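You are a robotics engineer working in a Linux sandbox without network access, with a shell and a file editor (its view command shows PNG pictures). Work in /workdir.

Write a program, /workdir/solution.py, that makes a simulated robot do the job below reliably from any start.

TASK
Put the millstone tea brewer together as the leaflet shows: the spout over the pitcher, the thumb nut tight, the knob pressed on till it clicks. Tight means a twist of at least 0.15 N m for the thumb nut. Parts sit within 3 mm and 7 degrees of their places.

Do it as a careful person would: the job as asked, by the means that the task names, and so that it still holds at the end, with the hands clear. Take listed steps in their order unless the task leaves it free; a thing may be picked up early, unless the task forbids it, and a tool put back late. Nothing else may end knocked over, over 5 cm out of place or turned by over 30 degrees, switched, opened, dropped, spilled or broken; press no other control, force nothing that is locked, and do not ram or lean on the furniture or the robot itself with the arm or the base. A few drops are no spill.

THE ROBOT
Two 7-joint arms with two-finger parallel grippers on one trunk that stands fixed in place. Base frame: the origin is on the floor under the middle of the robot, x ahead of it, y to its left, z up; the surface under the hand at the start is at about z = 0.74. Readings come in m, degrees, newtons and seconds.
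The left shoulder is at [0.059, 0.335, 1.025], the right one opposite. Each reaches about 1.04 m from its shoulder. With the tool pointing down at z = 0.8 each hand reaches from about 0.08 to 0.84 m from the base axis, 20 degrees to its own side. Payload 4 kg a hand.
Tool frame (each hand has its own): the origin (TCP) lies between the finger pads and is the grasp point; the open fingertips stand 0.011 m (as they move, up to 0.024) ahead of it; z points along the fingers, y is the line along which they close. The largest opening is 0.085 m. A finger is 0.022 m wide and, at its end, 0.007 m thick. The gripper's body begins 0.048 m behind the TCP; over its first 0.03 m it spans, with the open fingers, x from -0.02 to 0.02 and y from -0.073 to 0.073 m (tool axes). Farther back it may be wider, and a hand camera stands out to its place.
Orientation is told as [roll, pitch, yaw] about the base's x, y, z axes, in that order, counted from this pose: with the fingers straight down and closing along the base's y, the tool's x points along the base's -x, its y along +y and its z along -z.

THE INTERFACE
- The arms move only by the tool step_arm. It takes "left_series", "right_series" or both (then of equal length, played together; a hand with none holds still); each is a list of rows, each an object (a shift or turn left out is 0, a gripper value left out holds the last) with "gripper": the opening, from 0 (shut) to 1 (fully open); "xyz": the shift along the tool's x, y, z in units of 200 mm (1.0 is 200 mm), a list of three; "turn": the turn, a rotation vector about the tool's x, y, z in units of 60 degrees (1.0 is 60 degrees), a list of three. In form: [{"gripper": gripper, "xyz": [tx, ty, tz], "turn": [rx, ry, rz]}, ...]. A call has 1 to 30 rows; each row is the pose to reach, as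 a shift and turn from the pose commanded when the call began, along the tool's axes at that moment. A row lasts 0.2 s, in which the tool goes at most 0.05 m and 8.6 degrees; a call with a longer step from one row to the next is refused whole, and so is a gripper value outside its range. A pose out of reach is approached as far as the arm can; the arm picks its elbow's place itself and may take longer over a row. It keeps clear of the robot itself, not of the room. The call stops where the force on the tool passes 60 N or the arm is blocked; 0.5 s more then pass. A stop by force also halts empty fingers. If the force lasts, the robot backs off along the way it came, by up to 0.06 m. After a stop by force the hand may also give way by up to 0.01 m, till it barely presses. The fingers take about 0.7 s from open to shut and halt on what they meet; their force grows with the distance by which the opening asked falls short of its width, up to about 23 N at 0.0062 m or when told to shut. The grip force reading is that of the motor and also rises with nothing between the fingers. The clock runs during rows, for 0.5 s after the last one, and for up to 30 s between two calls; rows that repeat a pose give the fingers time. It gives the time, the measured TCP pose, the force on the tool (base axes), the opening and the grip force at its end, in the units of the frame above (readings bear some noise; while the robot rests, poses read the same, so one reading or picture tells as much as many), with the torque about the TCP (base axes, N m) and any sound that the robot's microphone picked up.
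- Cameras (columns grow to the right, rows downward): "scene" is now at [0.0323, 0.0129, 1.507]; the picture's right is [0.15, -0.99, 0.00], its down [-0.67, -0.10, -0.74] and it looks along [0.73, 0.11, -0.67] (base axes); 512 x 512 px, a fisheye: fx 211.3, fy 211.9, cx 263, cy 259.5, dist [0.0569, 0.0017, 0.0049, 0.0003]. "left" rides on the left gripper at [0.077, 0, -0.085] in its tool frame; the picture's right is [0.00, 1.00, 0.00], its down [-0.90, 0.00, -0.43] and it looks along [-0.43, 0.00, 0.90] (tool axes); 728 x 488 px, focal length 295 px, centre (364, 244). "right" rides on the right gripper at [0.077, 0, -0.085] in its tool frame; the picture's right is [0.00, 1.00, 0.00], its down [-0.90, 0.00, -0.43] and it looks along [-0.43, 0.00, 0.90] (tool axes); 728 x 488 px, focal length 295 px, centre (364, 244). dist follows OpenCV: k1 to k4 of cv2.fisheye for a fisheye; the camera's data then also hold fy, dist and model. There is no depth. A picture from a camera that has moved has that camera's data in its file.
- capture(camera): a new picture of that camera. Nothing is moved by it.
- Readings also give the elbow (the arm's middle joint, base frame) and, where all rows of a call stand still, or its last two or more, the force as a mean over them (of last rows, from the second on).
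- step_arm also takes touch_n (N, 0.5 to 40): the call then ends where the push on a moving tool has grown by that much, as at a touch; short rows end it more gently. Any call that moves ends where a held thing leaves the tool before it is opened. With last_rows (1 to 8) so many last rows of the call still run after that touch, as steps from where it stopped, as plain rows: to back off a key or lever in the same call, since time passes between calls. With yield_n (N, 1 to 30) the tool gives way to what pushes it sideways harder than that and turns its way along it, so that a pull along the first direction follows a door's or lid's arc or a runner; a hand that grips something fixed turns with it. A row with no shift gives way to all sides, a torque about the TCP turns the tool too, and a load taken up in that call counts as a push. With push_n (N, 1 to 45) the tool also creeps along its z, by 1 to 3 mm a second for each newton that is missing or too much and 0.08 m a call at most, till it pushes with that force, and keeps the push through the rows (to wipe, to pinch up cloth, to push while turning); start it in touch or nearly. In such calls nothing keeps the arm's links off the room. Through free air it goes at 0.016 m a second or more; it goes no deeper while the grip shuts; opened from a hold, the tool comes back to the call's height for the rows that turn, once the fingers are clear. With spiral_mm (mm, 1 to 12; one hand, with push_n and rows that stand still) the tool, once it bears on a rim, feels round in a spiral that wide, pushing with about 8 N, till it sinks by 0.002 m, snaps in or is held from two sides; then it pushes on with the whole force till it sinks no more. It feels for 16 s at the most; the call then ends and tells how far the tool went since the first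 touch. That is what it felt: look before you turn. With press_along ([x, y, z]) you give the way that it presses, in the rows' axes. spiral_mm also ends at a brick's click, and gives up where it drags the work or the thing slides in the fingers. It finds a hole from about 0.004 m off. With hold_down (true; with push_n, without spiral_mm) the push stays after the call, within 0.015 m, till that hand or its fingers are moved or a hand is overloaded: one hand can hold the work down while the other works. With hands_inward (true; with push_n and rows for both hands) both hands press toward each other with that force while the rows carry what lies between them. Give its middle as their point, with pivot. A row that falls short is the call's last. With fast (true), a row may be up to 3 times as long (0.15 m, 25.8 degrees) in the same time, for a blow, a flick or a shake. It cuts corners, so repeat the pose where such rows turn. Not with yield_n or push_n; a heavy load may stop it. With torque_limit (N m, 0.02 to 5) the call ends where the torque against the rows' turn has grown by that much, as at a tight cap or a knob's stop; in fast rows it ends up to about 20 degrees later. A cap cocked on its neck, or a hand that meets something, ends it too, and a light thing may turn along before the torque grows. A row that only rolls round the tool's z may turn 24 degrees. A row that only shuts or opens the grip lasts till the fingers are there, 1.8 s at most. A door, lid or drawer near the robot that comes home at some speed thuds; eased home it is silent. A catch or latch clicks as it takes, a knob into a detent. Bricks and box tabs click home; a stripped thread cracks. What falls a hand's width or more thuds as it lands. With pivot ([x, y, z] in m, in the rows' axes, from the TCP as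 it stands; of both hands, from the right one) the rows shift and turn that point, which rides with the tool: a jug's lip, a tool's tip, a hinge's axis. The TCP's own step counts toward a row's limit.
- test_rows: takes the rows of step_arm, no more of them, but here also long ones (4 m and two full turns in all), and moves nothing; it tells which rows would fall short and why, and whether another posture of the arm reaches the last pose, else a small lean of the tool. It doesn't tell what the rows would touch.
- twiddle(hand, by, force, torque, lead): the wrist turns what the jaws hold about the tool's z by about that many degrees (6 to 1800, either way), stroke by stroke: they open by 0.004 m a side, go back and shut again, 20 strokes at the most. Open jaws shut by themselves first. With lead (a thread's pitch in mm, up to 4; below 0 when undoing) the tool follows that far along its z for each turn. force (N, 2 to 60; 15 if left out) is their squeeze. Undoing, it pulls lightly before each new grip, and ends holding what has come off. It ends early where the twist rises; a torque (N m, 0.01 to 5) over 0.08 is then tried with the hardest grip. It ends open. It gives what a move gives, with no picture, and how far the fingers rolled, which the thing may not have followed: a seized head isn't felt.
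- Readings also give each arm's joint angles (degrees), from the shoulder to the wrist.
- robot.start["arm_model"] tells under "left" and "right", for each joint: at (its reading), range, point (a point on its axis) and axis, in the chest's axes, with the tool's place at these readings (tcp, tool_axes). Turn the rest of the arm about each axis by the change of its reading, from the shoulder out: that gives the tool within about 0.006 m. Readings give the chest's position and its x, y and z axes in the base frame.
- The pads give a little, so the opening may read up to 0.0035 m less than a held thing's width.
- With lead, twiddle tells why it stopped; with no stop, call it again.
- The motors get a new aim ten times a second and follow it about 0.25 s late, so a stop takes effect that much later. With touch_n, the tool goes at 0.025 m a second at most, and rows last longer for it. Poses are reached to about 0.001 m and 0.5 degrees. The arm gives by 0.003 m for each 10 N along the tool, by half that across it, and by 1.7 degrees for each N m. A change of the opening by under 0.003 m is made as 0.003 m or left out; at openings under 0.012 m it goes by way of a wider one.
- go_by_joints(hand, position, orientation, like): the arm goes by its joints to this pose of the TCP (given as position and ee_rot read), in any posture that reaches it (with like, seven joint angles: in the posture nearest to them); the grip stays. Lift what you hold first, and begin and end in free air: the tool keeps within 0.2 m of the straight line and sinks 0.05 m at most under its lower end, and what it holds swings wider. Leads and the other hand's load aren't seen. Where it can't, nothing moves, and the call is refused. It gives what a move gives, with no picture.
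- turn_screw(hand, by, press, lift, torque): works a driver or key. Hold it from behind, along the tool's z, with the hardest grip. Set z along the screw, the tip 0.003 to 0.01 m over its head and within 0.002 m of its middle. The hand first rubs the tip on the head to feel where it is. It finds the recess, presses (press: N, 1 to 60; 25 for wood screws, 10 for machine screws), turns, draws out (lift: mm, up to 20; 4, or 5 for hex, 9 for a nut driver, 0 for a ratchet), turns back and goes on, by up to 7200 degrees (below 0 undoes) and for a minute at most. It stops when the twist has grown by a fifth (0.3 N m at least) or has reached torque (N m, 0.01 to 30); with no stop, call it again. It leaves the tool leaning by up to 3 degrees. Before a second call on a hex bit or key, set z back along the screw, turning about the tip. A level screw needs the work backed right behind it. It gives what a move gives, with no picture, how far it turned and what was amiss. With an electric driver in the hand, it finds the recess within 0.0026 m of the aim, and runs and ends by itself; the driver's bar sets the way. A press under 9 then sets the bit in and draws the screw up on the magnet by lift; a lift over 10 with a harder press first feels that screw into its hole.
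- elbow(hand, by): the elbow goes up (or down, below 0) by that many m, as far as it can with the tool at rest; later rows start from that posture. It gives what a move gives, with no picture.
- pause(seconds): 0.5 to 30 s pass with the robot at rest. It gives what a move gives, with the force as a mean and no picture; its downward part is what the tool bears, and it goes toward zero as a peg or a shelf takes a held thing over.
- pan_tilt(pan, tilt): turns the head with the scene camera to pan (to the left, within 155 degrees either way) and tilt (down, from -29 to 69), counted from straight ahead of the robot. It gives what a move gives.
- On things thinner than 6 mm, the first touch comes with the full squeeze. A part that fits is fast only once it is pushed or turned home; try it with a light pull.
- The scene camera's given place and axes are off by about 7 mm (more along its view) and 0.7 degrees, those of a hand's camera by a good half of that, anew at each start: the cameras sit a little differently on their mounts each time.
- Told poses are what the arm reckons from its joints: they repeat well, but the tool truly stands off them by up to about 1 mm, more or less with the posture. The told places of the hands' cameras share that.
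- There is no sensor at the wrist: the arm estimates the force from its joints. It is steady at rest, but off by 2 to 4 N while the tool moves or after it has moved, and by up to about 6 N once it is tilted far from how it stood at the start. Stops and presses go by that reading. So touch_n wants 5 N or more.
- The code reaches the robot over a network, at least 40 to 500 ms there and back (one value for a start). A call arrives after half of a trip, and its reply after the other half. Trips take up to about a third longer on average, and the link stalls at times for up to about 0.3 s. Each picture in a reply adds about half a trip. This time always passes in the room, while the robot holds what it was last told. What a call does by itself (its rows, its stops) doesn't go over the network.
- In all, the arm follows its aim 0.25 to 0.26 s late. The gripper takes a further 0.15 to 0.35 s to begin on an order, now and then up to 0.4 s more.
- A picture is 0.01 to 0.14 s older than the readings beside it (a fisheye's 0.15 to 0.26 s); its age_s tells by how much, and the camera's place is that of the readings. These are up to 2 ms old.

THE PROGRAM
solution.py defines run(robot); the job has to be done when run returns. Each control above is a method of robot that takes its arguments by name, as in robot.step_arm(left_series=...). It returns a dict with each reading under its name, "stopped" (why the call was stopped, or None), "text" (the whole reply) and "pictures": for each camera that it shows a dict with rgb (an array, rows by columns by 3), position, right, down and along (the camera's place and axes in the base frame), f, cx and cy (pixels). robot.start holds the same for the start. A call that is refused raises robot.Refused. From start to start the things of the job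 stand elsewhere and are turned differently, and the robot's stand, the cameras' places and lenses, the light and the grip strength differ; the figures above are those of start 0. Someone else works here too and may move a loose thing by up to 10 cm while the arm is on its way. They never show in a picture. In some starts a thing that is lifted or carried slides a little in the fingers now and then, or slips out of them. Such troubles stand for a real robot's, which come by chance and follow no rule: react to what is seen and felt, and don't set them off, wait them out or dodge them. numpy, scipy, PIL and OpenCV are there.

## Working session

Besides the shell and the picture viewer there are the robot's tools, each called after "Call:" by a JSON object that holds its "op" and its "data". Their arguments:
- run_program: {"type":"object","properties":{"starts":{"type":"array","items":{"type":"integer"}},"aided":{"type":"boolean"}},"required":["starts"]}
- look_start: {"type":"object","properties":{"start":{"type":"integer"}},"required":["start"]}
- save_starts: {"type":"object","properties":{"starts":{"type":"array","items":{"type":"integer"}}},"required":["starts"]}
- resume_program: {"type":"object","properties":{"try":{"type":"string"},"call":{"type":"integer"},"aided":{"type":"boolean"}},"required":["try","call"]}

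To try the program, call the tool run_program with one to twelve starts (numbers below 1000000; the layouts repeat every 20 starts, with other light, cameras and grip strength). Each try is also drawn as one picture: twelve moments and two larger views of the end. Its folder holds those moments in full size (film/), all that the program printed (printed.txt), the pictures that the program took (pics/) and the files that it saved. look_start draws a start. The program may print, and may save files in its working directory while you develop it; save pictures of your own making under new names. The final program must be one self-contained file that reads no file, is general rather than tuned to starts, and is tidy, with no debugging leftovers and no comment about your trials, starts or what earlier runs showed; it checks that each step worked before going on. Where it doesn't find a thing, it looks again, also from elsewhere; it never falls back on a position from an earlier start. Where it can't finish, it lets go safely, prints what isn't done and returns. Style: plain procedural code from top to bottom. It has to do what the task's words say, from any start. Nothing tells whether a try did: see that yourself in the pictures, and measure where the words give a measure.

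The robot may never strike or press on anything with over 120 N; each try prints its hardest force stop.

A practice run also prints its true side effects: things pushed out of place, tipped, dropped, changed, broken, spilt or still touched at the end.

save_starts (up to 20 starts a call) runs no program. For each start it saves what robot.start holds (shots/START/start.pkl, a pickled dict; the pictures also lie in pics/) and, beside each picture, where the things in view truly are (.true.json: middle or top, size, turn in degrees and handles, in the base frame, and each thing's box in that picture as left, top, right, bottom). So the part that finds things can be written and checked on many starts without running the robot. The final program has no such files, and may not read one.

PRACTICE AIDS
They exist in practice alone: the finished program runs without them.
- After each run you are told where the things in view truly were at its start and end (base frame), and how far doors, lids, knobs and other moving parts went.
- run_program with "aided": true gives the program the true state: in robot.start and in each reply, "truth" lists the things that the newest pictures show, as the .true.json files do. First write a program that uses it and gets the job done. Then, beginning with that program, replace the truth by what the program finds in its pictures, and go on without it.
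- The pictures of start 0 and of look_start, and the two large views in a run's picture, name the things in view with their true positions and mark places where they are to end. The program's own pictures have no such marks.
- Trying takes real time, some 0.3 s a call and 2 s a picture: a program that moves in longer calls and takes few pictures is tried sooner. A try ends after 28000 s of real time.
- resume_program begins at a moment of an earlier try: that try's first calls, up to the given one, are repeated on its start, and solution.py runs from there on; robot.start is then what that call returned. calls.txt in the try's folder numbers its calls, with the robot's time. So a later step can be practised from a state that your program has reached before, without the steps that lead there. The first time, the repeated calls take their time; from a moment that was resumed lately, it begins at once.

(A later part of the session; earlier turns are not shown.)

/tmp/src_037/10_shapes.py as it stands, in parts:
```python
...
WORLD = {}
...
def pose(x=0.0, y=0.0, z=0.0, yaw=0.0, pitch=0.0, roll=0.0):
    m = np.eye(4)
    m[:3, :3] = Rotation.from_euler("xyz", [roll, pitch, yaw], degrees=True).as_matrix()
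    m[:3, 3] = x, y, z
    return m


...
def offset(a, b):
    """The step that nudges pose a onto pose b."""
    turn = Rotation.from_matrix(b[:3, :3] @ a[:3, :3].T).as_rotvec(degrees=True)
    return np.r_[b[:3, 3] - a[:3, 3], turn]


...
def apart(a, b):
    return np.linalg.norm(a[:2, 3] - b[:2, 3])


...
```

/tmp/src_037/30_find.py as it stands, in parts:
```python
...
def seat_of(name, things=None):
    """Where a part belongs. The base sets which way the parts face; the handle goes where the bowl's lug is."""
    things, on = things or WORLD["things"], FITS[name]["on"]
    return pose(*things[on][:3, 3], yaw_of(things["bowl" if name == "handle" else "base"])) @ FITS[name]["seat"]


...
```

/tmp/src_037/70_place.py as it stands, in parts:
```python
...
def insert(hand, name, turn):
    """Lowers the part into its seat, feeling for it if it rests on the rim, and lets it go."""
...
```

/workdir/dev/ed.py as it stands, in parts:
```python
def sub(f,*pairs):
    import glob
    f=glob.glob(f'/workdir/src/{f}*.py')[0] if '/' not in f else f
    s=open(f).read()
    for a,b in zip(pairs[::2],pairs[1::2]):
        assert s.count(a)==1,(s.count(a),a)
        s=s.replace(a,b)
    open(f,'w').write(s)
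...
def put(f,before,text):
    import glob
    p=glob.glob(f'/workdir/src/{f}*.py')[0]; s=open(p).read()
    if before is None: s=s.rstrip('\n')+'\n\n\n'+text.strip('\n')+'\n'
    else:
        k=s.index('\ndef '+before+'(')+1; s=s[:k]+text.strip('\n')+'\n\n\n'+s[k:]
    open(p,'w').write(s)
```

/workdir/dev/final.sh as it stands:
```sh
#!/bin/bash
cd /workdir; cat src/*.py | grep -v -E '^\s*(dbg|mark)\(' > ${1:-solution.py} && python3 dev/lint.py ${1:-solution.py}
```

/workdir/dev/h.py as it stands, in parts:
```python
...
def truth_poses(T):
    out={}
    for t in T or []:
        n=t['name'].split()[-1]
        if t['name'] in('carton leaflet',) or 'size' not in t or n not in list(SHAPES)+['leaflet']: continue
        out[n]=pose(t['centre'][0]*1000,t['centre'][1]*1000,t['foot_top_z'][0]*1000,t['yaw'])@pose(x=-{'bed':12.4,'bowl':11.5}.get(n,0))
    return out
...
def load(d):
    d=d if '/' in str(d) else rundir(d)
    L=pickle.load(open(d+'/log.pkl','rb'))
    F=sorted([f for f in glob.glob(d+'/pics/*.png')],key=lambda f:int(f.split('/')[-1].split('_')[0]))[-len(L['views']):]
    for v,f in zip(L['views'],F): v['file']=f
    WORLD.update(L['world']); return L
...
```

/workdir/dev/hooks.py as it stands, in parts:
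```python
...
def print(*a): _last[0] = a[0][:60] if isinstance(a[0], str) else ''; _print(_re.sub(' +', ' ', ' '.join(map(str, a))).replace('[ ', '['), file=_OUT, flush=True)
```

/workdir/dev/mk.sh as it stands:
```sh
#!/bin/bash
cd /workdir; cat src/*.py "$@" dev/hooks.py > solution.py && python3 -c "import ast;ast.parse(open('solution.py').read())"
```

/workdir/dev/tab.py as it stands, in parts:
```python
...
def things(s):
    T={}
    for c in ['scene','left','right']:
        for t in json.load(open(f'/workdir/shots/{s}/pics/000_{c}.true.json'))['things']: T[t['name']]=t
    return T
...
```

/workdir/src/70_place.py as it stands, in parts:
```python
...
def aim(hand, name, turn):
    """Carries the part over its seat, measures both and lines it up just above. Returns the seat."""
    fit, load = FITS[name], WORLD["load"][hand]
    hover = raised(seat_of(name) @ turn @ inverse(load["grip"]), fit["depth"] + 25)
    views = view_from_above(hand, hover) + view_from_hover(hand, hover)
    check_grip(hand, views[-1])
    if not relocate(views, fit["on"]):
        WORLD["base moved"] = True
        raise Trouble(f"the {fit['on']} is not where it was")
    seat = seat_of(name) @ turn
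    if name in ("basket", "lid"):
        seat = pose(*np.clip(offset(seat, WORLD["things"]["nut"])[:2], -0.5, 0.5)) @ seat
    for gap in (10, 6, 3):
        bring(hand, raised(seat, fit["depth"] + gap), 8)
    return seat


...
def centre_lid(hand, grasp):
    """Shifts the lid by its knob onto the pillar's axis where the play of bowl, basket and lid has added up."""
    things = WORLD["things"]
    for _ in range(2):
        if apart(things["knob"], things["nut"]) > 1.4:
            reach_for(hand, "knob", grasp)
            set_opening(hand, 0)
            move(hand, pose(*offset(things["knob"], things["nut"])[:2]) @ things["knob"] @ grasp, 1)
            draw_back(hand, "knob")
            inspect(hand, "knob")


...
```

View /workdir/runs/037_start70/film.png

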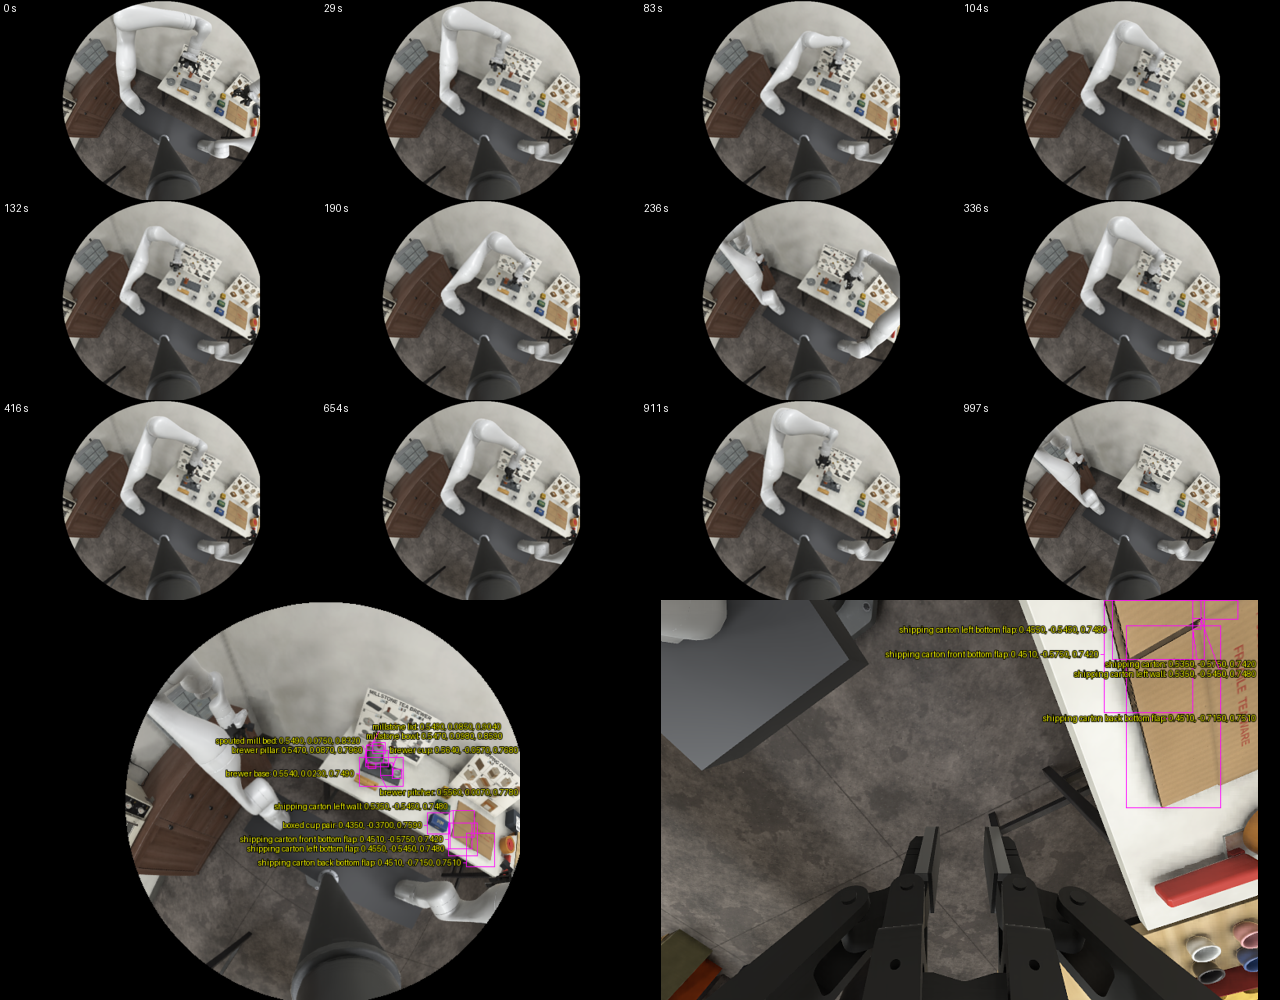

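```bash
cd /workdir; cat > dev/t52.py <<'E'
exec(open('/workdir/dev/h.py').read())
E={}; TT=[]
for d in sorted(glob.glob('runs/0[23]*_start*/log.pkl')):
    try: L=pickle.load(open(d,'rb'))
    except Exception: continue
    W=L.get('world',{})
    if 'knob' not in W.get('done',[]) or not L['views'][-1].get('truth'): continue
    T={}
    for v in L['views']: T.update(truth_poses(v['truth']))
    th=W['things']; nom=seat_of('pillar',T)[:2,3]
    true=(T['knob'][:2,3]+T['lid'][:2,3])/2-nom; TT.append((d[5:17],round(float(np.hypot(*true)),1)))
    P={n:th[n][:2,3] for n in ('pillar','bed','washer','nut')}; P['seat']=seat_of('pillar',th)[:2,3]
    for top in (('knob',),('knob','lid')):
        for ref in (('nut',),('seat',),('pillar',),('washer',),('pillar','washer','nut'),('seat','pillar','washer','nut'),('pillar','bed','washer','nut'),('seat','pillar','bed','washer','nut')):
            E.setdefault((top,ref),[]).append(np.mean([th[n][:2,3] for n in top],0)-np.mean([P[n] for n in ref],0)-true)
for k,v in E.items():
    n=np.linalg.norm(v,axis=1); print(k,len(v),np.sqrt((n**2).mean()).round(2),n.max().round(2),np.mean(v,0))
print(TT)
E
python3 dev/t52.py
```

```text
(('knob',), ('nut',)) 33 0.9 1.89 [-0.1  -0.02]
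(('knob',), ('seat',)) 33 0.99 2.13 [-0.16  0.06]
(('knob',), ('pillar',)) 33 0.83 2.01 [-0.15 -0.11]
(('knob',), ('washer',)) 33 1.3 2.45 [0.21 0.14]
(('knob',), ('pillar', 'washer', 'nut')) 33 0.88 2.12 [-0.01  0.  ]
(('knob',), ('seat', 'pillar', 'washer', 'nut')) 33 0.86 2.08 [-0.05  0.02]
(('knob',), ('pillar', 'bed', 'washer', 'nut')) 33 0.85 2.1 [-0.03  0.05]
(('knob',), ('seat', 'pillar', 'bed', 'washer', 'nut')) 33 0.84 2.07 [-0.05  0.05]
(('knob', 'lid'), ('nut',)) 33 1.02 2.41 [-0.2  -0.01]
(('knob', 'lid'), ('seat',)) 33 1.04 2.16 [-0.27  0.06]
(('knob', 'lid'), ('pillar',)) 33 0.95 2.16 [-0.25 -0.1 ]
(('knob', 'lid'), ('washer',)) 33 1.35 2.53 [0.11 0.15]
(('knob', 'lid'), ('pillar', 'washer', 'nut')) 33 0.98 2.19 [-0.11  0.01]
(('knob', 'lid'), ('seat', 'pillar', 'washer', 'nut')) 33 0.96 2.17 [-0.15  0.02]
(('knob', 'lid'), ('pillar', 'bed', 'washer', 'nut')) 33 0.97 2.17 [-0.13  0.05]
(('knob', 'lid'), ('seat', 'pillar', 'bed', 'washer', 'nut')) 33 0.95 2.16 [-0.16  0.06]
[('020_start20/', 0.7), ('020_start25/', 3.0), ('020_start26/', 0.5), ('020_start31/', 1.3), ('020_start32/', 0.2), ('020_start37/', 0.9), ('020_start39/', 0.9), ('020_start41/', 0.5), ('020_start48/', 1.2), ('020_start50/', 0.7), ('020_start61/', 0.5), ('022_start5/l', 1.0), ('022_start6/l', 1.9), ('022_start9/l', 0.7), ('023_start10/', 2.4), ('023_start4/l', 2.2), ('023_start8/l', 0.6), ('032_start13/', 1.4), ('032_start15/', 0.2), ('032_start17/', 3.6), ('032_start18/', 1.2), ('032_start21/', 1.5), ('032_start22/', 0.6), ('032_start23/', 0.1), ('036_start40/', 1.9), ('036_start42/', 1.9), ('036_start43/', 0.9), ('036_start44/', 1.0), ('036_start45/', 0.9), ('036_start46/', 1.3), ('036_start49/', 1.0), ('036_start51/', 0.6), ('036_start68/', 0.6)]
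```

```bash
cd /workdir; cat > /tmp/e2.py <<'E'
import sys; sys.path.insert(0,'dev')
from ed import *
put('70','aim','''
def to_axis(where):
    """The level shift that brings a pose onto the pillar's axis, as measured on the parts that share it."""
    return np.mean([offset(where, WORLD["things"][name])[:2] for name in ("pillar", "bed", "washer", "nut")], axis=0)
''')
sub('70','np.clip(offset(seat, WORLD["things"]["nut"])[:2], -0.5, 0.5)','np.clip(to_axis(seat), -0.5, 0.5)',
 'if apart(things["knob"], things["nut"]) > 1.4:','if np.linalg.norm(to_axis(things["knob"])) > 1.3:',
 'pose(*offset(things["knob"], things["nut"])[:2]) @','pose(*to_axis(things["knob"])) @')
E
python3 /tmp/e2.py; dev/final.sh /tmp/final_038.py; dev/mk.sh; cp -r src /tmp/src_038
```

```text
unused set()
2023 lines
```

Call:
{"op": "run_program", "data": {"starts": [124,125,126,127,128,129,130,131,132,133,134,135]}}

```text
start 124: the program ran to its end; ended at 954 s after 609 calls; force stops 0; side effects: none; picture: runs/038_start124/film.png
truly, at the start (base frame, m): brewer base middle [0.515, 0.205, 0.749], turned -90.0 degrees; brewer pillar middle [0.519, 0.366, 0.788], turned 160.0 degrees; brewer pitcher middle [0.598, 0.396, 0.764], turned 71.0 degrees; brewer cup middle [0.539, 0.037, 0.754], turned 16.0 degrees; spouted mill bed middle [0.403, 0.393, 0.75], turned 86.0 degrees; nylon washer middle [0.391, 0.273, 0.768], turned 86.0 degrees; millstone bowl middle [0.573, -0.057, 0.771], turned -106.0 degrees; crank handle middle [0.54, 0.433, 0.766], turned 135.0 degrees; infuser basket middle [0.403, 0.075, 0.758], turned 75.0 degrees; millstone lid middle [0.372, -0.038, 0.752], turned -137.0 degrees; thumb nut middle [0.322, 0.13, 0.746], turned 111.0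 degrees; lid knob middle [0.607, 0.248, 0.75], turned 68.0 degrees; boxed caddy middle [0.585, -0.22, 0.76], turned -86.0 degrees; oolong packet middle [0.485, -0.22, 0.757], turned -86.0 degrees; parts holder middle [0.388, 0.231, 0.757], turned -94.0 degrees; boxed cup pair middle [0.385, -0.22, 0.759], turned -90.0 degrees
truly, at the end (base frame, m): brewer base middle [0.515, 0.205, 0.749], turned -90.0 degrees; brewer pitcher middle [0.515, 0.189, 0.778], turned 179.0 degrees; brewer cup middle [0.516, 0.125, 0.768], turned 25.0 degrees; spouted mill bed middle [0.516, 0.257, 0.832], turned -88.0 degrees; millstone bowl middle [0.516, 0.281, 0.859], turned 89.0 degrees; crank handle middle [0.516, 0.314, 0.894], turned 113.0 degrees; millstone lid middle [0.515, 0.269, 0.904], turned -85.0 degrees; lid knob middle [0.515, 0.269, 0.918], turned 97.0 degrees; shipping carton back bottom flap middle [0.401, -0.565, 0.751], turned to 0.0 degrees (shut 90.0, open 0.0); shipping carton front bottom flap middle [0.401, -0.425, 0.742], turned to 0.0 degrees (shut 90.0, open 0.0); shipping carton back wall middle [0.485, -0.565, 0.751], turned to 178.0 degrees (shut 90.0, open 0.0); shipping carton left bottom flap middle [0.405, -0.395, 0.748], turned to 0.0 degrees (shut 90.0, open 0.0); red tape gun middle [0.479, -0.79, 0.769], turned 0.0 degrees; shipping carton middle [0.485, -0.425, 0.742], turned -90.0 degrees; shipping carton left wall middle [0.485, -0.395, 0.748], turned to 2.0 degrees (shut 90.0, open 0.0); shipping carton back top flap middle [0.569, -0.565, 0.751], turned to 0.0 degrees (shut 90.0, open 0.0)
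truly, parts that move: shipping carton back bottom flap turns from 90 (shut) to 0 (open) degrees: 0 at the start, 0 to 0 on the way, 0 at the end; shipping carton front bottom flap turns from 90 (shut) to 0 (open) degrees: 0 at the start, 0 to 0 on the way, 0 at the end; shipping carton back wall turns from 90 (shut) to 0 (open) degrees: 178 at the start, 178 to 178 on the way, 178 at the end; shipping carton left bottom flap turns from 90 (shut) to 0 (open) degrees: 0 at the start, 0 to 0 on the way, 0 at the end; shipping carton left wall turns from 90 (shut) to 0 (open) degrees: 2 at the start, 2 to 2 on the way, 2 at the end; shipping carton back top flap turns from 90 (shut) to 0 (open) degrees: 0 at the start, 0 to 0 on the way, 0 at the end
real 1082 cpu 103 done 11 The brewer is put together.

start 125: the program ran to its end; ended at 1263 s after 655 calls; force stops 0; side effects: none; picture: runs/038_start125/film.png
truly, at the start (base frame, m): brewer base middle [0.467, 0.145, 0.749], turned -88.0 degrees; brewer pillar middle [0.489, 0.38, 0.788], turned -50.0 degrees; brewer pitcher middle [0.499, 0.306, 0.764], turned 6.0 degrees; brewer cup middle [0.567, 0.059, 0.754], turned -8.0 degrees; spouted mill bed middle [0.333, 0.323, 0.75], turned 74.0 degrees; nylon washer middle [0.335, 0.217, 0.768], turned 90.0 degrees; millstone bowl middle [0.494, -0.097, 0.771], turned -84.0 degrees; crank handle middle [0.575, 0.2, 0.766], turned 170.0 degrees; infuser basket middle [0.3, 0.026, 0.758], turned 28.0 degrees; millstone lid middle [0.381, -0.126, 0.752], turned 92.0 degrees; thumb nut middle [0.419, 0.103, 0.764], turned 1.0 degrees; lid knob middle [0.386, 0.15, 0.75], turned 28.0 degrees; brewer leaflet middle [0.68, 0.138, 0.886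], turned -90.0 degrees; boxed caddy middle [0.535, -0.27, 0.76], turned -86.0 degrees; oolong packet middle [0.435, -0.27, 0.757], turned -86.0 degrees; parts holder middle [0.335, 0.175, 0.757], turned -90.0 degrees
truly, at the end (base frame, m): brewer base middle [0.466, 0.08, 0.749], turned -89.0 degrees; brewer pitcher middle [0.467, 0.065, 0.778], turned -176.0 degrees; brewer cup middle [0.468, 0.0, 0.768], turned 33.0 degrees; spouted mill bed middle [0.466, 0.133, 0.832], turned -88.0 degrees; millstone bowl middle [0.465, 0.156, 0.859], turned 91.0 degrees; crank handle middle [0.465, 0.189, 0.894], turned -166.0 degrees; infuser basket middle [0.465, 0.144, 0.88], turned 58.0 degrees; millstone lid middle [0.465, 0.144, 0.904], turned 121.0 degrees; lid knob middle [0.465, 0.144, 0.918], turned 50.0 degrees; shipping carton back bottom flap middle [0.351, -0.615, 0.751], turned to 0.0 degrees (shut 90.0, open 0.0); shipping carton front bottom flap middle [0.351, -0.475, 0.742], turned to 0.0 degrees (shut 90.0, open 0.0); shipping carton back wall middle [0.435, -0.615, 0.751], turned to 178.0 degrees (shut 90.0, open 0.0); shipping carton left bottom flap middle [0.355, -0.445, 0.748], turned to 0.0 degrees (shut 90.0, open 0.0); shipping carton middle [0.435, -0.475, 0.742], turned -90.0 degrees; shipping carton left wall middle [0.435, -0.445, 0.748], turned to 2.0 degrees (shut 90.0, open 0.0); shipping carton back top flap middle [0.519, -0.615, 0.751], turned to 0.0 degrees (shut 90.0, open 0.0)
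truly, parts that move: shipping carton back bottom flap turns from 90 (shut) to 0 (open) degrees: 0 at the start, 0 to 0 on the way, 0 at the end; shipping carton front bottom flap turns from 90 (shut) to 0 (open) degrees: 0 at the start, 0 to 0 on the way, 0 at the end; shipping carton back wall turns from 90 (shut) to 0 (open) degrees: 178 at the start, 178 to 178 on the way, 178 at the end; shipping carton left bottom flap turns from 90 (shut) to 0 (open) degrees: 0 at the start, 0 to 0 on the way, 0 at the end; shipping carton left wall turns from 90 (shut) to 0 (open) degrees: 2 at the start, 2 to 2 on the way, 2 at the end; shipping carton back top flap turns from 90 (shut) to 0 (open) degrees: 0 at the start, 0 to 0 on the way, 0 at the end
real 1277 cpu 124 done 11 The brewer is put together.

start 126: the program ran to its end; ended at 933 s after 550 calls; force stops 0; side effects: none; picture: runs/038_start126/film.png
truly, at the start (base frame, m): brewer base middle [0.459, 0.028, 0.749], turned -94.0 degrees; brewer pillar middle [0.487, 0.181, 0.788], turned 0.0 degrees; brewer pitcher middle [0.502, 0.274, 0.764], turned 122.0 degrees; brewer cup middle [0.562, -0.102, 0.754], turned 88.0 degrees; spouted mill bed middle [0.347, 0.242, 0.75], turned 80.0 degrees; nylon washer middle [0.308, 0.109, 0.768], turned 102.0 degrees; millstone bowl middle [0.526, -0.225, 0.771], turned -124.0 degrees; crank handle middle [0.371, 0.139, 0.766], turned -13.0 degrees; infuser basket middle [0.321, -0.054, 0.758], turned 83.0 degrees; millstone lid middle [0.367, -0.15, 0.752], turned 1.0 degrees; thumb nut middle [0.429, 0.28, 0.746], turned -22.0 degrees; lid knob middle [0.418, -0.233, 0.75], turned -3.0 degrees; oolong packet middle [0.435, -0.37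, 0.757], turned -86.0 degrees; boxed caddy middle [0.535, -0.37, 0.76], turned -86.0 degrees; brewer leaflet middle [0.671, 0.031, 0.886], turned -90.0 degrees; boxed cup pair middle [0.335, -0.37, 0.759], turned -90.0 degrees
truly, at the end (base frame, m): brewer base middle [0.459, 0.028, 0.749], turned -94.0 degrees; brewer pillar middle [0.463, 0.092, 0.796], turned -3.0 degrees; brewer pitcher middle [0.458, 0.012, 0.778], turned 174.0 degrees; brewer cup middle [0.453, -0.052, 0.768], turned 135.0 degrees; spouted mill bed middle [0.463, 0.081, 0.832], turned -93.0 degrees; nylon washer middle [0.464, 0.093, 0.83], turned 117.0 degrees; millstone bowl middle [0.464, 0.104, 0.859], turned 85.0 degrees; millstone lid middle [0.464, 0.093, 0.904], turned 16.0 degrees; thumb nut middle [0.463, 0.092, 0.839], turned -59.0 degrees; shipping carton front bottom flap middle [0.351, -0.575, 0.742], turned to 0.0 degrees (shut 90.0, open 0.0); shipping carton left bottom flap middle [0.355, -0.545, 0.748], turned to 0.0 degrees (shut 90.0, open 0.0); shipping carton back bottom flap middle [0.351, -0.715, 0.751], turned to 0.0 degrees (shut 90.0, open 0.0); shipping carton left wall middle [0.435, -0.545, 0.748], turned to 2.0 degrees (shut 90.0, open 0.0); shipping carton back wall middle [0.435, -0.715, 0.751], turned to 178.0 degrees (shut 90.0, open 0.0); boxed cup pair middle [0.335, -0.37, 0.759], turned -90.0 degrees; shipping carton left top flap middle [0.515, -0.545, 0.748], turned to 0.0 degrees (shut 90.0, open 0.0)
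truly, parts that move: shipping carton front bottom flap turns from 90 (shut) to 0 (open) degrees: 0 at the start, 0 to 0 on the way, 0 at the end; shipping carton left bottom flap turns from 90 (shut) to 0 (open) degrees: 0 at the start, 0 to 0 on the way, 0 at the end; shipping carton back bottom flap turns from 90 (shut) to 0 (open) degrees: 0 at the start, 0 to 0 on the way, 0 at the end; shipping carton left top flap turns from 90 (shut) to 0 (open) degrees: 0 at the start, 0 to 0 on the way, 0 at the end; shipping carton left wall turns from 90 (shut) to 0 (open) degrees: 2 at the start, 2 to 2 on the way, 2 at the end; shipping carton back wall turns from 90 (shut) to 0 (open) degrees: 178 at the start, 178 to 178 on the way, 178 at the end
real 1021 cpu 80 done 11 The brewer is put together.

start 127: the program ran to its end; ended at 928 s after 534 calls; force stops 0; side effects: none; picture: runs/038_start127/film.png
truly, at the start (base frame, m): brewer base middle [0.405, 0.217, 0.749], turned -88.0 degrees; brewer pillar middle [0.503, 0.25, 0.788], turned 43.0 degrees; brewer pitcher middle [0.426, 0.401, 0.764], turned -149.0 degrees; brewer cup middle [0.466, 0.048, 0.754], turned 101.0 degrees; spouted mill bed middle [0.291, 0.409, 0.75], turned 90.0 degrees; nylon washer middle [0.299, 0.308, 0.768], turned 93.0 degrees; millstone bowl middle [0.477, -0.05, 0.771], turned 74.0 degrees; crank handle middle [0.296, 0.173, 0.766], turned 86.0 degrees; infuser basket middle [0.288, 0.111, 0.758], turned -27.0 degrees; millstone lid middle [0.389, 0.021, 0.752], turned 0.0 degrees; thumb nut middle [0.279, 0.026, 0.746], turned 48.0 degrees; lid knob middle [0.331, -0.009, 0.75], turned 0.0 degrees; boxed caddy middle [0.485, -0.22, 0.76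], turned -86.0 degrees; oolong packet middle [0.385, -0.22, 0.757], turned -86.0 degrees; brewer leaflet middle [0.626, 0.17, 0.886], turned -91.0 degrees; boxed cup pair middle [0.285, -0.22, 0.759], turned -90.0 degrees
truly, at the end (base frame, m): brewer base middle [0.404, 0.218, 0.749], turned -88.0 degrees; brewer pitcher middle [0.405, 0.202, 0.778], turned -178.0 degrees; brewer cup middle [0.406, 0.138, 0.768], turned 103.0 degrees; spouted mill bed middle [0.403, 0.269, 0.832], turned -87.0 degrees; millstone bowl middle [0.402, 0.294, 0.859], turned 92.0 degrees; crank handle middle [0.402, 0.326, 0.894], turned 116.0 degrees; millstone lid middle [0.403, 0.281, 0.904], turned 32.0 degrees; lid knob middle [0.403, 0.281, 0.918], turned 41.0 degrees; shipping carton back bottom flap middle [0.301, -0.565, 0.751], turned to 0.0 degrees (shut 90.0, open 0.0); shipping carton back wall middle [0.385, -0.565, 0.751], turned to 178.0 degrees (shut 90.0, open 0.0); shipping carton front bottom flap middle [0.301, -0.425, 0.742], turned to 0.0 degrees (shut 90.0, open 0.0); shipping carton left bottom flap middle [0.305, -0.395, 0.748], turned to 0.0 degrees (shut 90.0, open 0.0); red tape gun middle [0.379, -0.79, 0.769], turned 0.0 degrees; shipping carton back top flap middle [0.469, -0.565, 0.751], turned to 0.0 degrees (shut 90.0, open 0.0); shipping carton left wall middle [0.385, -0.395, 0.748], turned to 2.0 degrees (shut 90.0, open 0.0); shipping carton left top flap middle [0.465, -0.395, 0.748], turned to 0.0 degrees (shut 90.0, open 0.0)
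truly, parts that move: shipping carton back bottom flap turns from 90 (shut) to 0 (open) degrees: 0 at the start, 0 to 0 on the way, 0 at the end; shipping carton back wall turns from 90 (shut) to 0 (open) degrees: 178 at the start, 178 to 178 on the way, 178 at the end; shipping carton front bottom flap turns from 90 (shut) to 0 (open) degrees: 0 at the start, 0 to 0 on the way, 0 at the end; shipping carton left bottom flap turns from 90 (shut) to 0 (open) degrees: 0 at the start, 0 to 0 on the way, 0 at the end; shipping carton back top flap turns from 90 (shut) to 0 (open) degrees: 0 at the start, 0 to 0 on the way, 0 at the end; shipping carton left wall turns from 90 (shut) to 0 (open) degrees: 2 at the start, 2 to 2 on the way, 2 at the end; shipping carton left top flap turns from 90 (shut) to 0 (open) degrees: 0 at the start, 0 to 0 on the way, 0 at the end
real 1049 cpu 81 done 11 The brewer is put together.

start 128: the program ran to its end; ended at 1039 s after 576 calls; force stops 0; side effects: none; picture: runs/038_start128/film.png
truly, at the start (base frame, m): brewer base middle [0.387, 0.134, 0.749], turned -94.0 degrees; brewer pillar middle [0.397, 0.335, 0.788], turned -93.0 degrees; brewer pitcher middle [0.504, 0.326, 0.764], turned -98.0 degrees; brewer cup middle [0.492, 0.005, 0.754], turned 167.0 degrees; spouted mill bed middle [0.28, 0.353, 0.75], turned 86.0 degrees; nylon washer middle [0.286, 0.248, 0.768], turned 64.0 degrees; millstone bowl middle [0.529, -0.115, 0.771], turned -20.0 degrees; crank handle middle [0.478, 0.189, 0.766], turned -137.0 degrees; infuser basket middle [0.275, 0.057, 0.758], turned 72.0 degrees; millstone lid middle [0.415, -0.129, 0.752], turned -154.0 degrees; thumb nut middle [0.271, -0.043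, 0.746], turned 149.0 degrees; lid knob middle [0.496, 0.264, 0.75], turned -20.0 degrees; brewer leaflet middle [0.625, 0.155, 0.886], turned -90.0 degrees; boxed caddy middle [0.485, -0.27, 0.76], turned -86.0 degrees; oolong packet middle [0.385, -0.27, 0.757], turned -86.0 degrees; boxed cup pair middle [0.285, -0.27, 0.759], turned -90.0 degrees
truly, at the end (base frame, m): brewer base middle [0.387, 0.134, 0.749], turned -94.0 degrees; brewer pitcher middle [0.387, 0.118, 0.778], turned 176.0 degrees; brewer cup middle [0.382, 0.054, 0.768], turned -167.0 degrees; spouted mill bed middle [0.392, 0.187, 0.832], turned -93.0 degrees; millstone bowl middle [0.393, 0.21, 0.859], turned 86.0 degrees; crank handle middle [0.396, 0.242, 0.894], turned -132.0 degrees; millstone lid middle [0.392, 0.199, 0.904], turned -131.0 degrees; lid knob middle [0.392, 0.199, 0.918], turned -20.0 degrees; shipping carton back bottom flap middle [0.301, -0.615, 0.751], turned to 0.0 degrees (shut 90.0, open 0.0); shipping carton back wall middle [0.385, -0.615, 0.751], turned to 178.0 degrees (shut 90.0, open 0.0); shipping carton front bottom flap middle [0.301, -0.475, 0.742], turned to 0.0 degrees (shut 90.0, open 0.0); shipping carton left bottom flap middle [0.305, -0.445, 0.748], turned to 0.0 degrees (shut 90.0, open 0.0); shipping carton middle [0.385, -0.475, 0.742], turned -90.0 degrees; shipping carton left wall middle [0.385, -0.445, 0.748], turned to 2.0 degrees (shut 90.0, open 0.0); shipping carton back top flap middle [0.469, -0.615, 0.751], turned to 0.0 degrees (shut 90.0, open 0.0); red tape gun middle [0.379, -0.84, 0.769], turned 0.0 degrees
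truly, parts that move: shipping carton back bottom flap turns from 90 (shut) to 0 (open) degrees: 0 at the start, 0 to 0 on the way, 0 at the end; shipping carton back wall turns from 90 (shut) to 0 (open) degrees: 178 at the start, 178 to 178 on the way, 178 at the end; shipping carton front bottom flap turns from 90 (shut) to 0 (open) degrees: 0 at the start, 0 to 0 on the way, 0 at the end; shipping carton left bottom flap turns from 90 (shut) to 0 (open) degrees: 0 at the start, 0 to 0 on the way, 0 at the end; shipping carton left wall turns from 90 (shut) to 0 (open) degrees: 2 at the start, 2 to 2 on the way, 2 at the end; shipping carton back top flap turns from 90 (shut) to 0 (open) degrees: 0 at the start, 0 to 0 on the way, 0 at the end
real 1183 cpu 99 done 11 The brewer is put together.

start 129: the program ran to its end; ended at 826 s after 527 calls; force stops 0; side effects: none; picture: runs/038_start129/film.png
truly, at the start (base frame, m): brewer base middle [0.401, 0.081, 0.749], turned -93.0 degrees; brewer pillar middle [0.425, 0.298, 0.788], turned -125.0 degrees; brewer pitcher middle [0.501, 0.121, 0.764], turned -87.0 degrees; brewer cup middle [0.508, -0.004, 0.754], turned 83.0 degrees; spouted mill bed middle [0.313, 0.275, 0.75], turned -3.0 degrees; nylon washer middle [0.278, 0.171, 0.768], turned 89.0 degrees; millstone bowl middle [0.465, -0.135, 0.771], turned 28.0 degrees; infuser basket middle [0.276, 0.011, 0.758], turned 98.0 degrees; millstone lid middle [0.355, -0.141, 0.752], turned 89.0 degrees; thumb nut middle [0.222, 0.14, 0.746], turned -145.0 degrees; lid knob middle [0.517, 0.256, 0.75], turned -159.0 degrees; brewer leaflet middle [0.625, 0.105, 0.886], turned -90.0 degrees; boxed caddy middle [0.485, -0.32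, 0.76], turned -86.0 degrees; carton leaflet middle [0.625, -0.545, 0.886], turned -90.0 degrees; oolong packet middle [0.385, -0.32, 0.757], turned -86.0 degrees; shipping carton left top flap middle [0.465, -0.495, 0.748], turned to 0.0 degrees (shut 90.0, open 0.0)
truly, at the end (base frame, m): brewer base middle [0.401, 0.082, 0.749], turned -93.0 degrees; brewer pitcher middle [0.4, 0.065, 0.778], turned 178.0 degrees; brewer cup middle [0.397, 0.001, 0.768], turned 138.0 degrees; spouted mill bed middle [0.404, 0.133, 0.832], turned -93.0 degrees; millstone bowl middle [0.406, 0.157, 0.859], turned 87.0 degrees; crank handle middle [0.407, 0.189, 0.894], turned -96.0 degrees; infuser basket middle [0.405, 0.145, 0.88], turned 125.0 degrees; millstone lid middle [0.404, 0.145, 0.904], turned 114.0 degrees; lid knob middle [0.404, 0.145, 0.918], turned -152.0 degrees; shipping carton back bottom flap middle [0.301, -0.665, 0.751], turned to 0.0 degrees (shut 90.0, open 0.0); shipping carton front bottom flap middle [0.301, -0.525, 0.742], turned to 0.0 degrees (shut 90.0, open 0.0); shipping carton left bottom flap middle [0.305, -0.495, 0.748], turned to 0.0 degrees (shut 90.0, open 0.0); shipping carton back wall middle [0.385, -0.665, 0.751], turned to 178.0 degrees (shut 90.0, open 0.0); shipping carton left wall middle [0.385, -0.495, 0.748], turned to 2.0 degrees (shut 90.0, open 0.0); shipping carton back top flap middle [0.469, -0.665, 0.751], turned to 0.0 degrees (shut 90.0, open 0.0); shipping carton left top flap middle [0.465, -0.495, 0.748], turned to 0.0 degrees (shut 90.0, open 0.0)
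truly, parts that move: shipping carton left top flap turns from 90 (shut) to 0 (open) degrees: 0 at the start, 0 to 0 on the way, 0 at the end; shipping carton back bottom flap turns from 90 (shut) to 0 (open) degrees: 0 at the start, 0 to 0 on the way, 0 at the end; shipping carton front bottom flap turns from 90 (shut) to 0 (open) degrees: 0 at the start, 0 to 0 on the way, 0 at the end; shipping carton left bottom flap turns from 90 (shut) to 0 (open) degrees: 0 at the start, 0 to 0 on the way, 0 at the end; shipping carton back wall turns from 90 (shut) to 0 (open) degrees: 178 at the start, 178 to 178 on the way, 178 at the end; shipping carton left wall turns from 90 (shut) to 0 (open) degrees: 2 at the start, 2 to 2 on the way, 2 at the end; shipping carton back top flap turns from 90 (shut) to 0 (open) degrees: 0 at the start, 0 to 0 on the way, 0 at the end
real 953 cpu 83 done 11 The brewer is put together.

start 130: the program ran to its end; ended at 1104 s after 601 calls; force stops 0; side effects: none; picture: runs/038_start130/film.png
truly, at the start (base frame, m): brewer base middle [0.554, 0.023, 0.749], turned -84.0 degrees; brewer pillar middle [0.661, 0.075, 0.788], turned 135.0 degrees; brewer pitcher middle [0.654, 0.265, 0.764], turned -134.0 degrees; brewer cup middle [0.636, -0.139, 0.754], turned 95.0 degrees; spouted mill bed middle [0.479, 0.235, 0.75], turned 77.0 degrees; nylon washer middle [0.44, 0.107, 0.768], turned 93.0 degrees; millstone bowl middle [0.553, -0.233, 0.771], turned 18.0 degrees; crank handle middle [0.652, -0.053, 0.766], turned -51.0 degrees; infuser basket middle [0.424, -0.064, 0.758], turned 68.0 degrees; millstone lid middle [0.452, -0.238, 0.752], turned -19.0 degrees; thumb nut middle [0.633, 0.199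, 0.746], turned -110.0 degrees; lid knob middle [0.585, 0.199, 0.75], turned -1.0 degrees; boxed cup pair middle [0.435, -0.37, 0.759], turned -90.0 degrees; parts holder middle [0.442, 0.065, 0.757], turned -87.0 degrees; oolong packet middle [0.535, -0.37, 0.757], turned -86.0 degrees; boxed caddy middle [0.635, -0.37, 0.76], turned -86.0 degrees
truly, at the end (base frame, m): brewer base middle [0.554, 0.023, 0.749], turned -84.0 degrees; brewer pitcher middle [0.557, 0.008, 0.778], turned -174.0 degrees; brewer cup middle [0.564, -0.057, 0.768], turned 111.0 degrees; spouted mill bed middle [0.549, 0.075, 0.832], turned -82.0 degrees; millstone bowl middle [0.546, 0.099, 0.859], turned 97.0 degrees; crank handle middle [0.543, 0.131, 0.894], turned -40.0 degrees; millstone lid middle [0.547, 0.087, 0.904], turned 7.0 degrees; lid knob middle [0.547, 0.087, 0.918], turned -65.0 degrees; shipping carton front bottom flap middle [0.451, -0.575, 0.742], turned to 0.0 degrees (shut 90.0, open 0.0); shipping carton left bottom flap middle [0.455, -0.545, 0.748], turned to 0.0 degrees (shut 90.0, open 0.0); shipping carton back bottom flap middle [0.451, -0.715, 0.751], turned to 0.0 degrees (shut 90.0, open 0.0); boxed cup pair middle [0.435, -0.37, 0.759], turned -90.0 degrees; shipping carton middle [0.535, -0.575, 0.742], turned -90.0 degrees; shipping carton left wall middle [0.535, -0.545, 0.748], turned to 2.0 degrees (shut 90.0, open 0.0); shipping carton back wall middle [0.535, -0.715, 0.751], turned to 178.0 degrees (shut 90.0, open 0.0); oolong packet middle [0.535, -0.37, 0.757], turned -86.0 degrees
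truly, parts that move: shipping carton front bottom flap turns from 90 (shut) to 0 (open) degrees: 0 at the start, 0 to 0 on the way, 0 at the end; shipping carton left bottom flap turns from 90 (shut) to 0 (open) degrees: 0 at the start, 0 to 0 on the way, 0 at the end; shipping carton back bottom flap turns from 90 (shut) to 0 (open) degrees: 0 at the start, 0 to 0 on the way, 0 at the end; shipping carton left top flap turns from 90 (shut) to 0 (open) degrees: 0 at the start, 0 to 0 on the way, 0 at the end; shipping carton left wall turns from 90 (shut) to 0 (open) degrees: 2 at the start, 2 to 2 on the way, 2 at the end; shipping carton back wall turns from 90 (shut) to 0 (open) degrees: 178 at the start, 178 to 178 on the way, 178 at the end
real 1160 cpu 94 done 11 The brewer is put together.

start 131: the program ran to its end; ended at 843 s after 534 calls; force stops 0; side effects: none; picture: runs/038_start131/film.png
truly, at the start (base frame, m): brewer base middle [0.44, 0.096, 0.749], turned -97.0 degrees; brewer pillar middle [0.476, 0.305, 0.788], turned -164.0 degrees; brewer pitcher middle [0.555, 0.295, 0.764], turned 2.0 degrees; brewer cup middle [0.565, 0.024, 0.754], turned 87.0 degrees; spouted mill bed middle [0.339, 0.311, 0.75], turned -177.0 degrees; nylon washer middle [0.321, 0.209, 0.768], turned 86.0 degrees; millstone bowl middle [0.404, -0.092, 0.771], turned 81.0 degrees; crank handle middle [0.533, 0.103, 0.766], turned 153.0 degrees; infuser basket middle [0.405, -0.198, 0.758], turned -161.0 degrees; millstone lid middle [0.312, -0.041, 0.752], turned -91.0 degrees; thumb nut middle [0.432, 0.078, 0.76], turned -35.0 degrees; lid knob middle [0.48, -0.168, 0.75], turned -77.0 degrees; brewer leaflet middle [0.675,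 0.105, 0.886], turned -90.0 degrees; parts holder middle [0.318, 0.167, 0.757], turned -94.0 degrees; oolong packet middle [0.435, -0.32, 0.757], turned -86.0 degrees; boxed caddy middle [0.535, -0.32, 0.76], turned -86.0 degrees
truly, at the end (base frame, m): brewer base middle [0.44, 0.096, 0.749], turned -97.0 degrees; brewer pitcher middle [0.439, 0.08, 0.778], turned 177.0 degrees; brewer cup middle [0.43, 0.017, 0.768], turned 129.0 degrees; spouted mill bed middle [0.447, 0.147, 0.832], turned -95.0 degrees; millstone bowl middle [0.45, 0.17, 0.859], turned 83.0 degrees; crank handle middle [0.454, 0.203, 0.894], turned 124.0 degrees; millstone lid middle [0.448, 0.159, 0.904], turned -63.0 degrees; lid knob middle [0.448, 0.159, 0.918], turned -54.0 degrees; shipping carton back bottom flap middle [0.351, -0.665, 0.751], turned to 0.0 degrees (shut 90.0, open 0.0); shipping carton front bottom flap middle [0.351, -0.525, 0.742], turned to 0.0 degrees (shut 90.0, open 0.0); shipping carton left bottom flap middle [0.355, -0.495, 0.748], turned to 0.0 degrees (shut 90.0, open 0.0); shipping carton back wall middle [0.435, -0.665, 0.751], turned to 178.0 degrees (shut 90.0, open 0.0); shipping carton middle [0.435, -0.525, 0.742], turned -90.0 degrees; shipping carton left wall middle [0.435, -0.495, 0.748], turned to 2.0 degrees (shut 90.0, open 0.0); shipping carton back top flap middle [0.519, -0.665, 0.751], turned to 0.0 degrees (shut 90.0, open 0.0); boxed cup pair middle [0.335, -0.32, 0.759], turned -90.0 degrees
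truly, parts that move: shipping carton back bottom flap turns from 90 (shut) to 0 (open) degrees: 0 at the start, 0 to 0 on the way, 0 at the end; shipping carton front bottom flap turns from 90 (shut) to 0 (open) degrees: 0 at the start, 0 to 0 on the way, 0 at the end; shipping carton left bottom flap turns from 90 (shut) to 0 (open) degrees: 0 at the start, 0 to 0 on the way, 0 at the end; shipping carton back wall turns from 90 (shut) to 0 (open) degrees: 178 at the start, 178 to 178 on the way, 178 at the end; shipping carton left wall turns from 90 (shut) to 0 (open) degrees: 2 at the start, 2 to 2 on the way, 2 at the end; shipping carton back top flap turns from 90 (shut) to 0 (open) degrees: 0 at the start, 0 to 0 on the way, 0 at the end
real 1040 cpu 97 done 11 The brewer is put together.

start 132: the program ran to its end; ended at 851 s after 554 calls; force stops 0; side effects: none; picture: runs/038_start132/film.png
truly, at the start (base frame, m): brewer base middle [0.443, -0.018, 0.749], turned -88.0 degrees; brewer pillar middle [0.451, 0.192, 0.788], turned -145.0 degrees; brewer pitcher middle [0.552, 0.128, 0.764], turned 178.0 degrees; brewer cup middle [0.564, -0.149, 0.754], turned 100.0 degrees; spouted mill bed middle [0.322, 0.221, 0.75], turned -51.0 degrees; nylon washer middle [0.33, 0.048, 0.768], turned 103.0 degrees; millstone bowl middle [0.438, -0.219, 0.771], turned 41.0 degrees; crank handle middle [0.278, -0.075, 0.766], turned -10.0 degrees; infuser basket middle [0.333, -0.278, 0.758], turned -87.0 degrees; millstone lid middle [0.308, -0.135, 0.752], turned 163.0 degrees; thumb nut middle [0.408, 0.02, 0.764], turned -59.0 degrees; lid knob middle [0.485, 0.137, 0.75], turned -5.0 degrees; brewer leaflet middle [0.676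, -0.001, 0.886], turned -89.0 degrees; parts holder middle [0.34, 0.007, 0.757], turned -77.0 degrees; oolong packet middle [0.435, -0.42, 0.757], turned -86.0 degrees; boxed caddy middle [0.535, -0.42, 0.76], turned -86.0 degrees
truly, at the end (base frame, m): brewer base middle [0.443, -0.018, 0.749], turned -88.0 degrees; brewer pitcher middle [0.444, -0.035, 0.778], turned -178.0 degrees; brewer cup middle [0.446, -0.098, 0.768], turned 152.0 degrees; spouted mill bed middle [0.441, 0.034, 0.832], turned -87.0 degrees; millstone bowl middle [0.441, 0.058, 0.859], turned 91.0 degrees; crank handle middle [0.44, 0.091, 0.894], turned 21.0 degrees; millstone lid middle [0.441, 0.044, 0.904], turned -175.0 degrees; lid knob middle [0.441, 0.044, 0.918], turned -64.0 degrees; shipping carton left bottom flap middle [0.355, -0.595, 0.748], turned to 0.0 degrees (shut 90.0, open 0.0); shipping carton front bottom flap middle [0.351, -0.625, 0.742], turned to 0.0 degrees (shut 90.0, open 0.0); shipping carton back bottom flap middle [0.351, -0.765, 0.751], turned to 0.0 degrees (shut 90.0, open 0.0); boxed cup pair middle [0.335, -0.42, 0.759], turned -90.0 degrees; shipping carton left wall middle [0.435, -0.595, 0.748], turned to 2.0 degrees (shut 90.0, open 0.0); shipping carton middle [0.435, -0.625, 0.742], turned -90.0 degrees; shipping carton back wall middle [0.435, -0.765, 0.751], turned to 178.0 degrees (shut 90.0, open 0.0); oolong packet middle [0.435, -0.42, 0.757], turned -86.0 degrees
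truly, parts that move: shipping carton left bottom flap turns from 90 (shut) to 0 (open) degrees: 0 at the start, 0 to 0 on the way, 0 at the end; shipping carton front bottom flap turns from 90 (shut) to 0 (open) degrees: 0 at the start, 0 to 0 on the way, 0 at the end; shipping carton back bottom flap turns from 90 (shut) to 0 (open) degrees: 0 at the start, 0 to 0 on the way, 0 at the end; shipping carton left wall turns from 90 (shut) to 0 (open) degrees: 2 at the start, 2 to 2 on the way, 2 at the end; shipping carton back wall turns from 90 (shut) to 0 (open) degrees: 178 at the start, 178 to 178 on the way, 178 at the end
real 997 cpu 100 done 11 The brewer is put together.

start 133: the program ran to its end; ended at 1422 s after 829 calls; force stops 0; side effects: none; picture: runs/038_start133/film.png
truly, at the start (base frame, m): brewer base middle [0.406, 0.099, 0.749], turned -87.0 degrees; brewer pillar middle [0.505, 0.314, 0.788], turned 107.0 degrees; brewer pitcher middle [0.417, 0.266, 0.764], turned 159.0 degrees; brewer cup middle [0.446, -0.068, 0.754], turned -103.0 degrees; spouted mill bed middle [0.297, 0.3, 0.75], turned 0.0 degrees; nylon washer middle [0.309, 0.132, 0.768], turned 93.0 degrees; millstone bowl middle [0.373, -0.162, 0.771], turned -23.0 degrees; crank handle middle [0.326, -0.002, 0.766], turned 171.0 degrees; infuser basket middle [0.27, -0.043, 0.758], turned -92.0 degrees; millstone lid middle [0.23, -0.143, 0.752], turned 5.0 degrees; thumb nut middle [0.232, 0.171, 0.746], turned -93.0 degrees; lid knob middle [0.487, 0.243, 0.75], turned -45.0 degrees; boxed caddy middle [0.485, -0.32, 0.76], turned -86.0 degrees; oolong packet middle [0.385, -0.32, 0.757], turned -86.0 degrees; carton leaflet middle [0.625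, -0.545, 0.886], turned -90.0 degrees; brewer leaflet middle [0.616, 0.057, 0.886], turned -86.0 degrees
truly, at the end (base frame, m): brewer base middle [0.406, 0.099, 0.749], turned -87.0 degrees; brewer pitcher middle [0.406, 0.083, 0.778], turned -177.0 degrees; brewer cup middle [0.409, 0.018, 0.768], turned -135.0 degrees; spouted mill bed middle [0.404, 0.15, 0.832], turned -86.0 degrees; millstone bowl middle [0.402, 0.174, 0.859], turned 92.0 degrees; crank handle middle [0.401, 0.206, 0.894], turned -159.0 degrees; millstone lid middle [0.402, 0.162, 0.904], turned 45.0 degrees; lid knob middle [0.402, 0.162, 0.918], turned 12.0 degrees; shipping carton back bottom flap middle [0.301, -0.665, 0.751], turned to 0.0 degrees (shut 90.0, open 0.0); shipping carton front bottom flap middle [0.301, -0.525, 0.742], turned to 0.0 degrees (shut 90.0, open 0.0); shipping carton left bottom flap middle [0.305, -0.495, 0.748], turned to 0.0 degrees (shut 90.0, open 0.0); shipping carton back wall middle [0.385, -0.665, 0.751], turned to 178.0 degrees (shut 90.0, open 0.0); shipping carton middle [0.385, -0.525, 0.742], turned -90.0 degrees; shipping carton left wall middle [0.385, -0.495, 0.748], turned to 2.0 degrees (shut 90.0, open 0.0); shipping carton back top flap middle [0.469, -0.665, 0.751], turned to 0.0 degrees (shut 90.0, open 0.0); shipping carton front top flap middle [0.469, -0.525, 0.742], turned to 0.0 degrees (shut 90.0, open 0.0)
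truly, parts that move: shipping carton back bottom flap turns from 90 (shut) to 0 (open) degrees: 0 at the start, 0 to 0 on the way, 0 at the end; shipping carton front bottom flap turns from 90 (shut) to 0 (open) degrees: 0 at the start, 0 to 0 on the way, 0 at the end; shipping carton left bottom flap turns from 90 (shut) to 0 (open) degrees: 0 at the start, 0 to 0 on the way, 0 at the end; shipping carton back wall turns from 90 (shut) to 0 (open) degrees: 178 at the start, 178 to 178 on the way, 178 at the end; shipping carton left wall turns from 90 (shut) to 0 (open) degrees: 2 at the start, 2 to 2 on the way, 2 at the end; shipping carton back top flap turns from 90 (shut) to 0 (open) degrees: 0 at the start, 0 to 0 on the way, 0 at the end; shipping carton front top flap turns from 90 (shut) to 0 (open) degrees: 0 at the start, 0 to 0 on the way, 0 at the end
real 1385 cpu 149 done 11 The brewer is put together.

start 134: the program ran to its end; ended at 1070 s after 561 calls; force stops 0; side effects: none; picture: runs/038_start134/film.png
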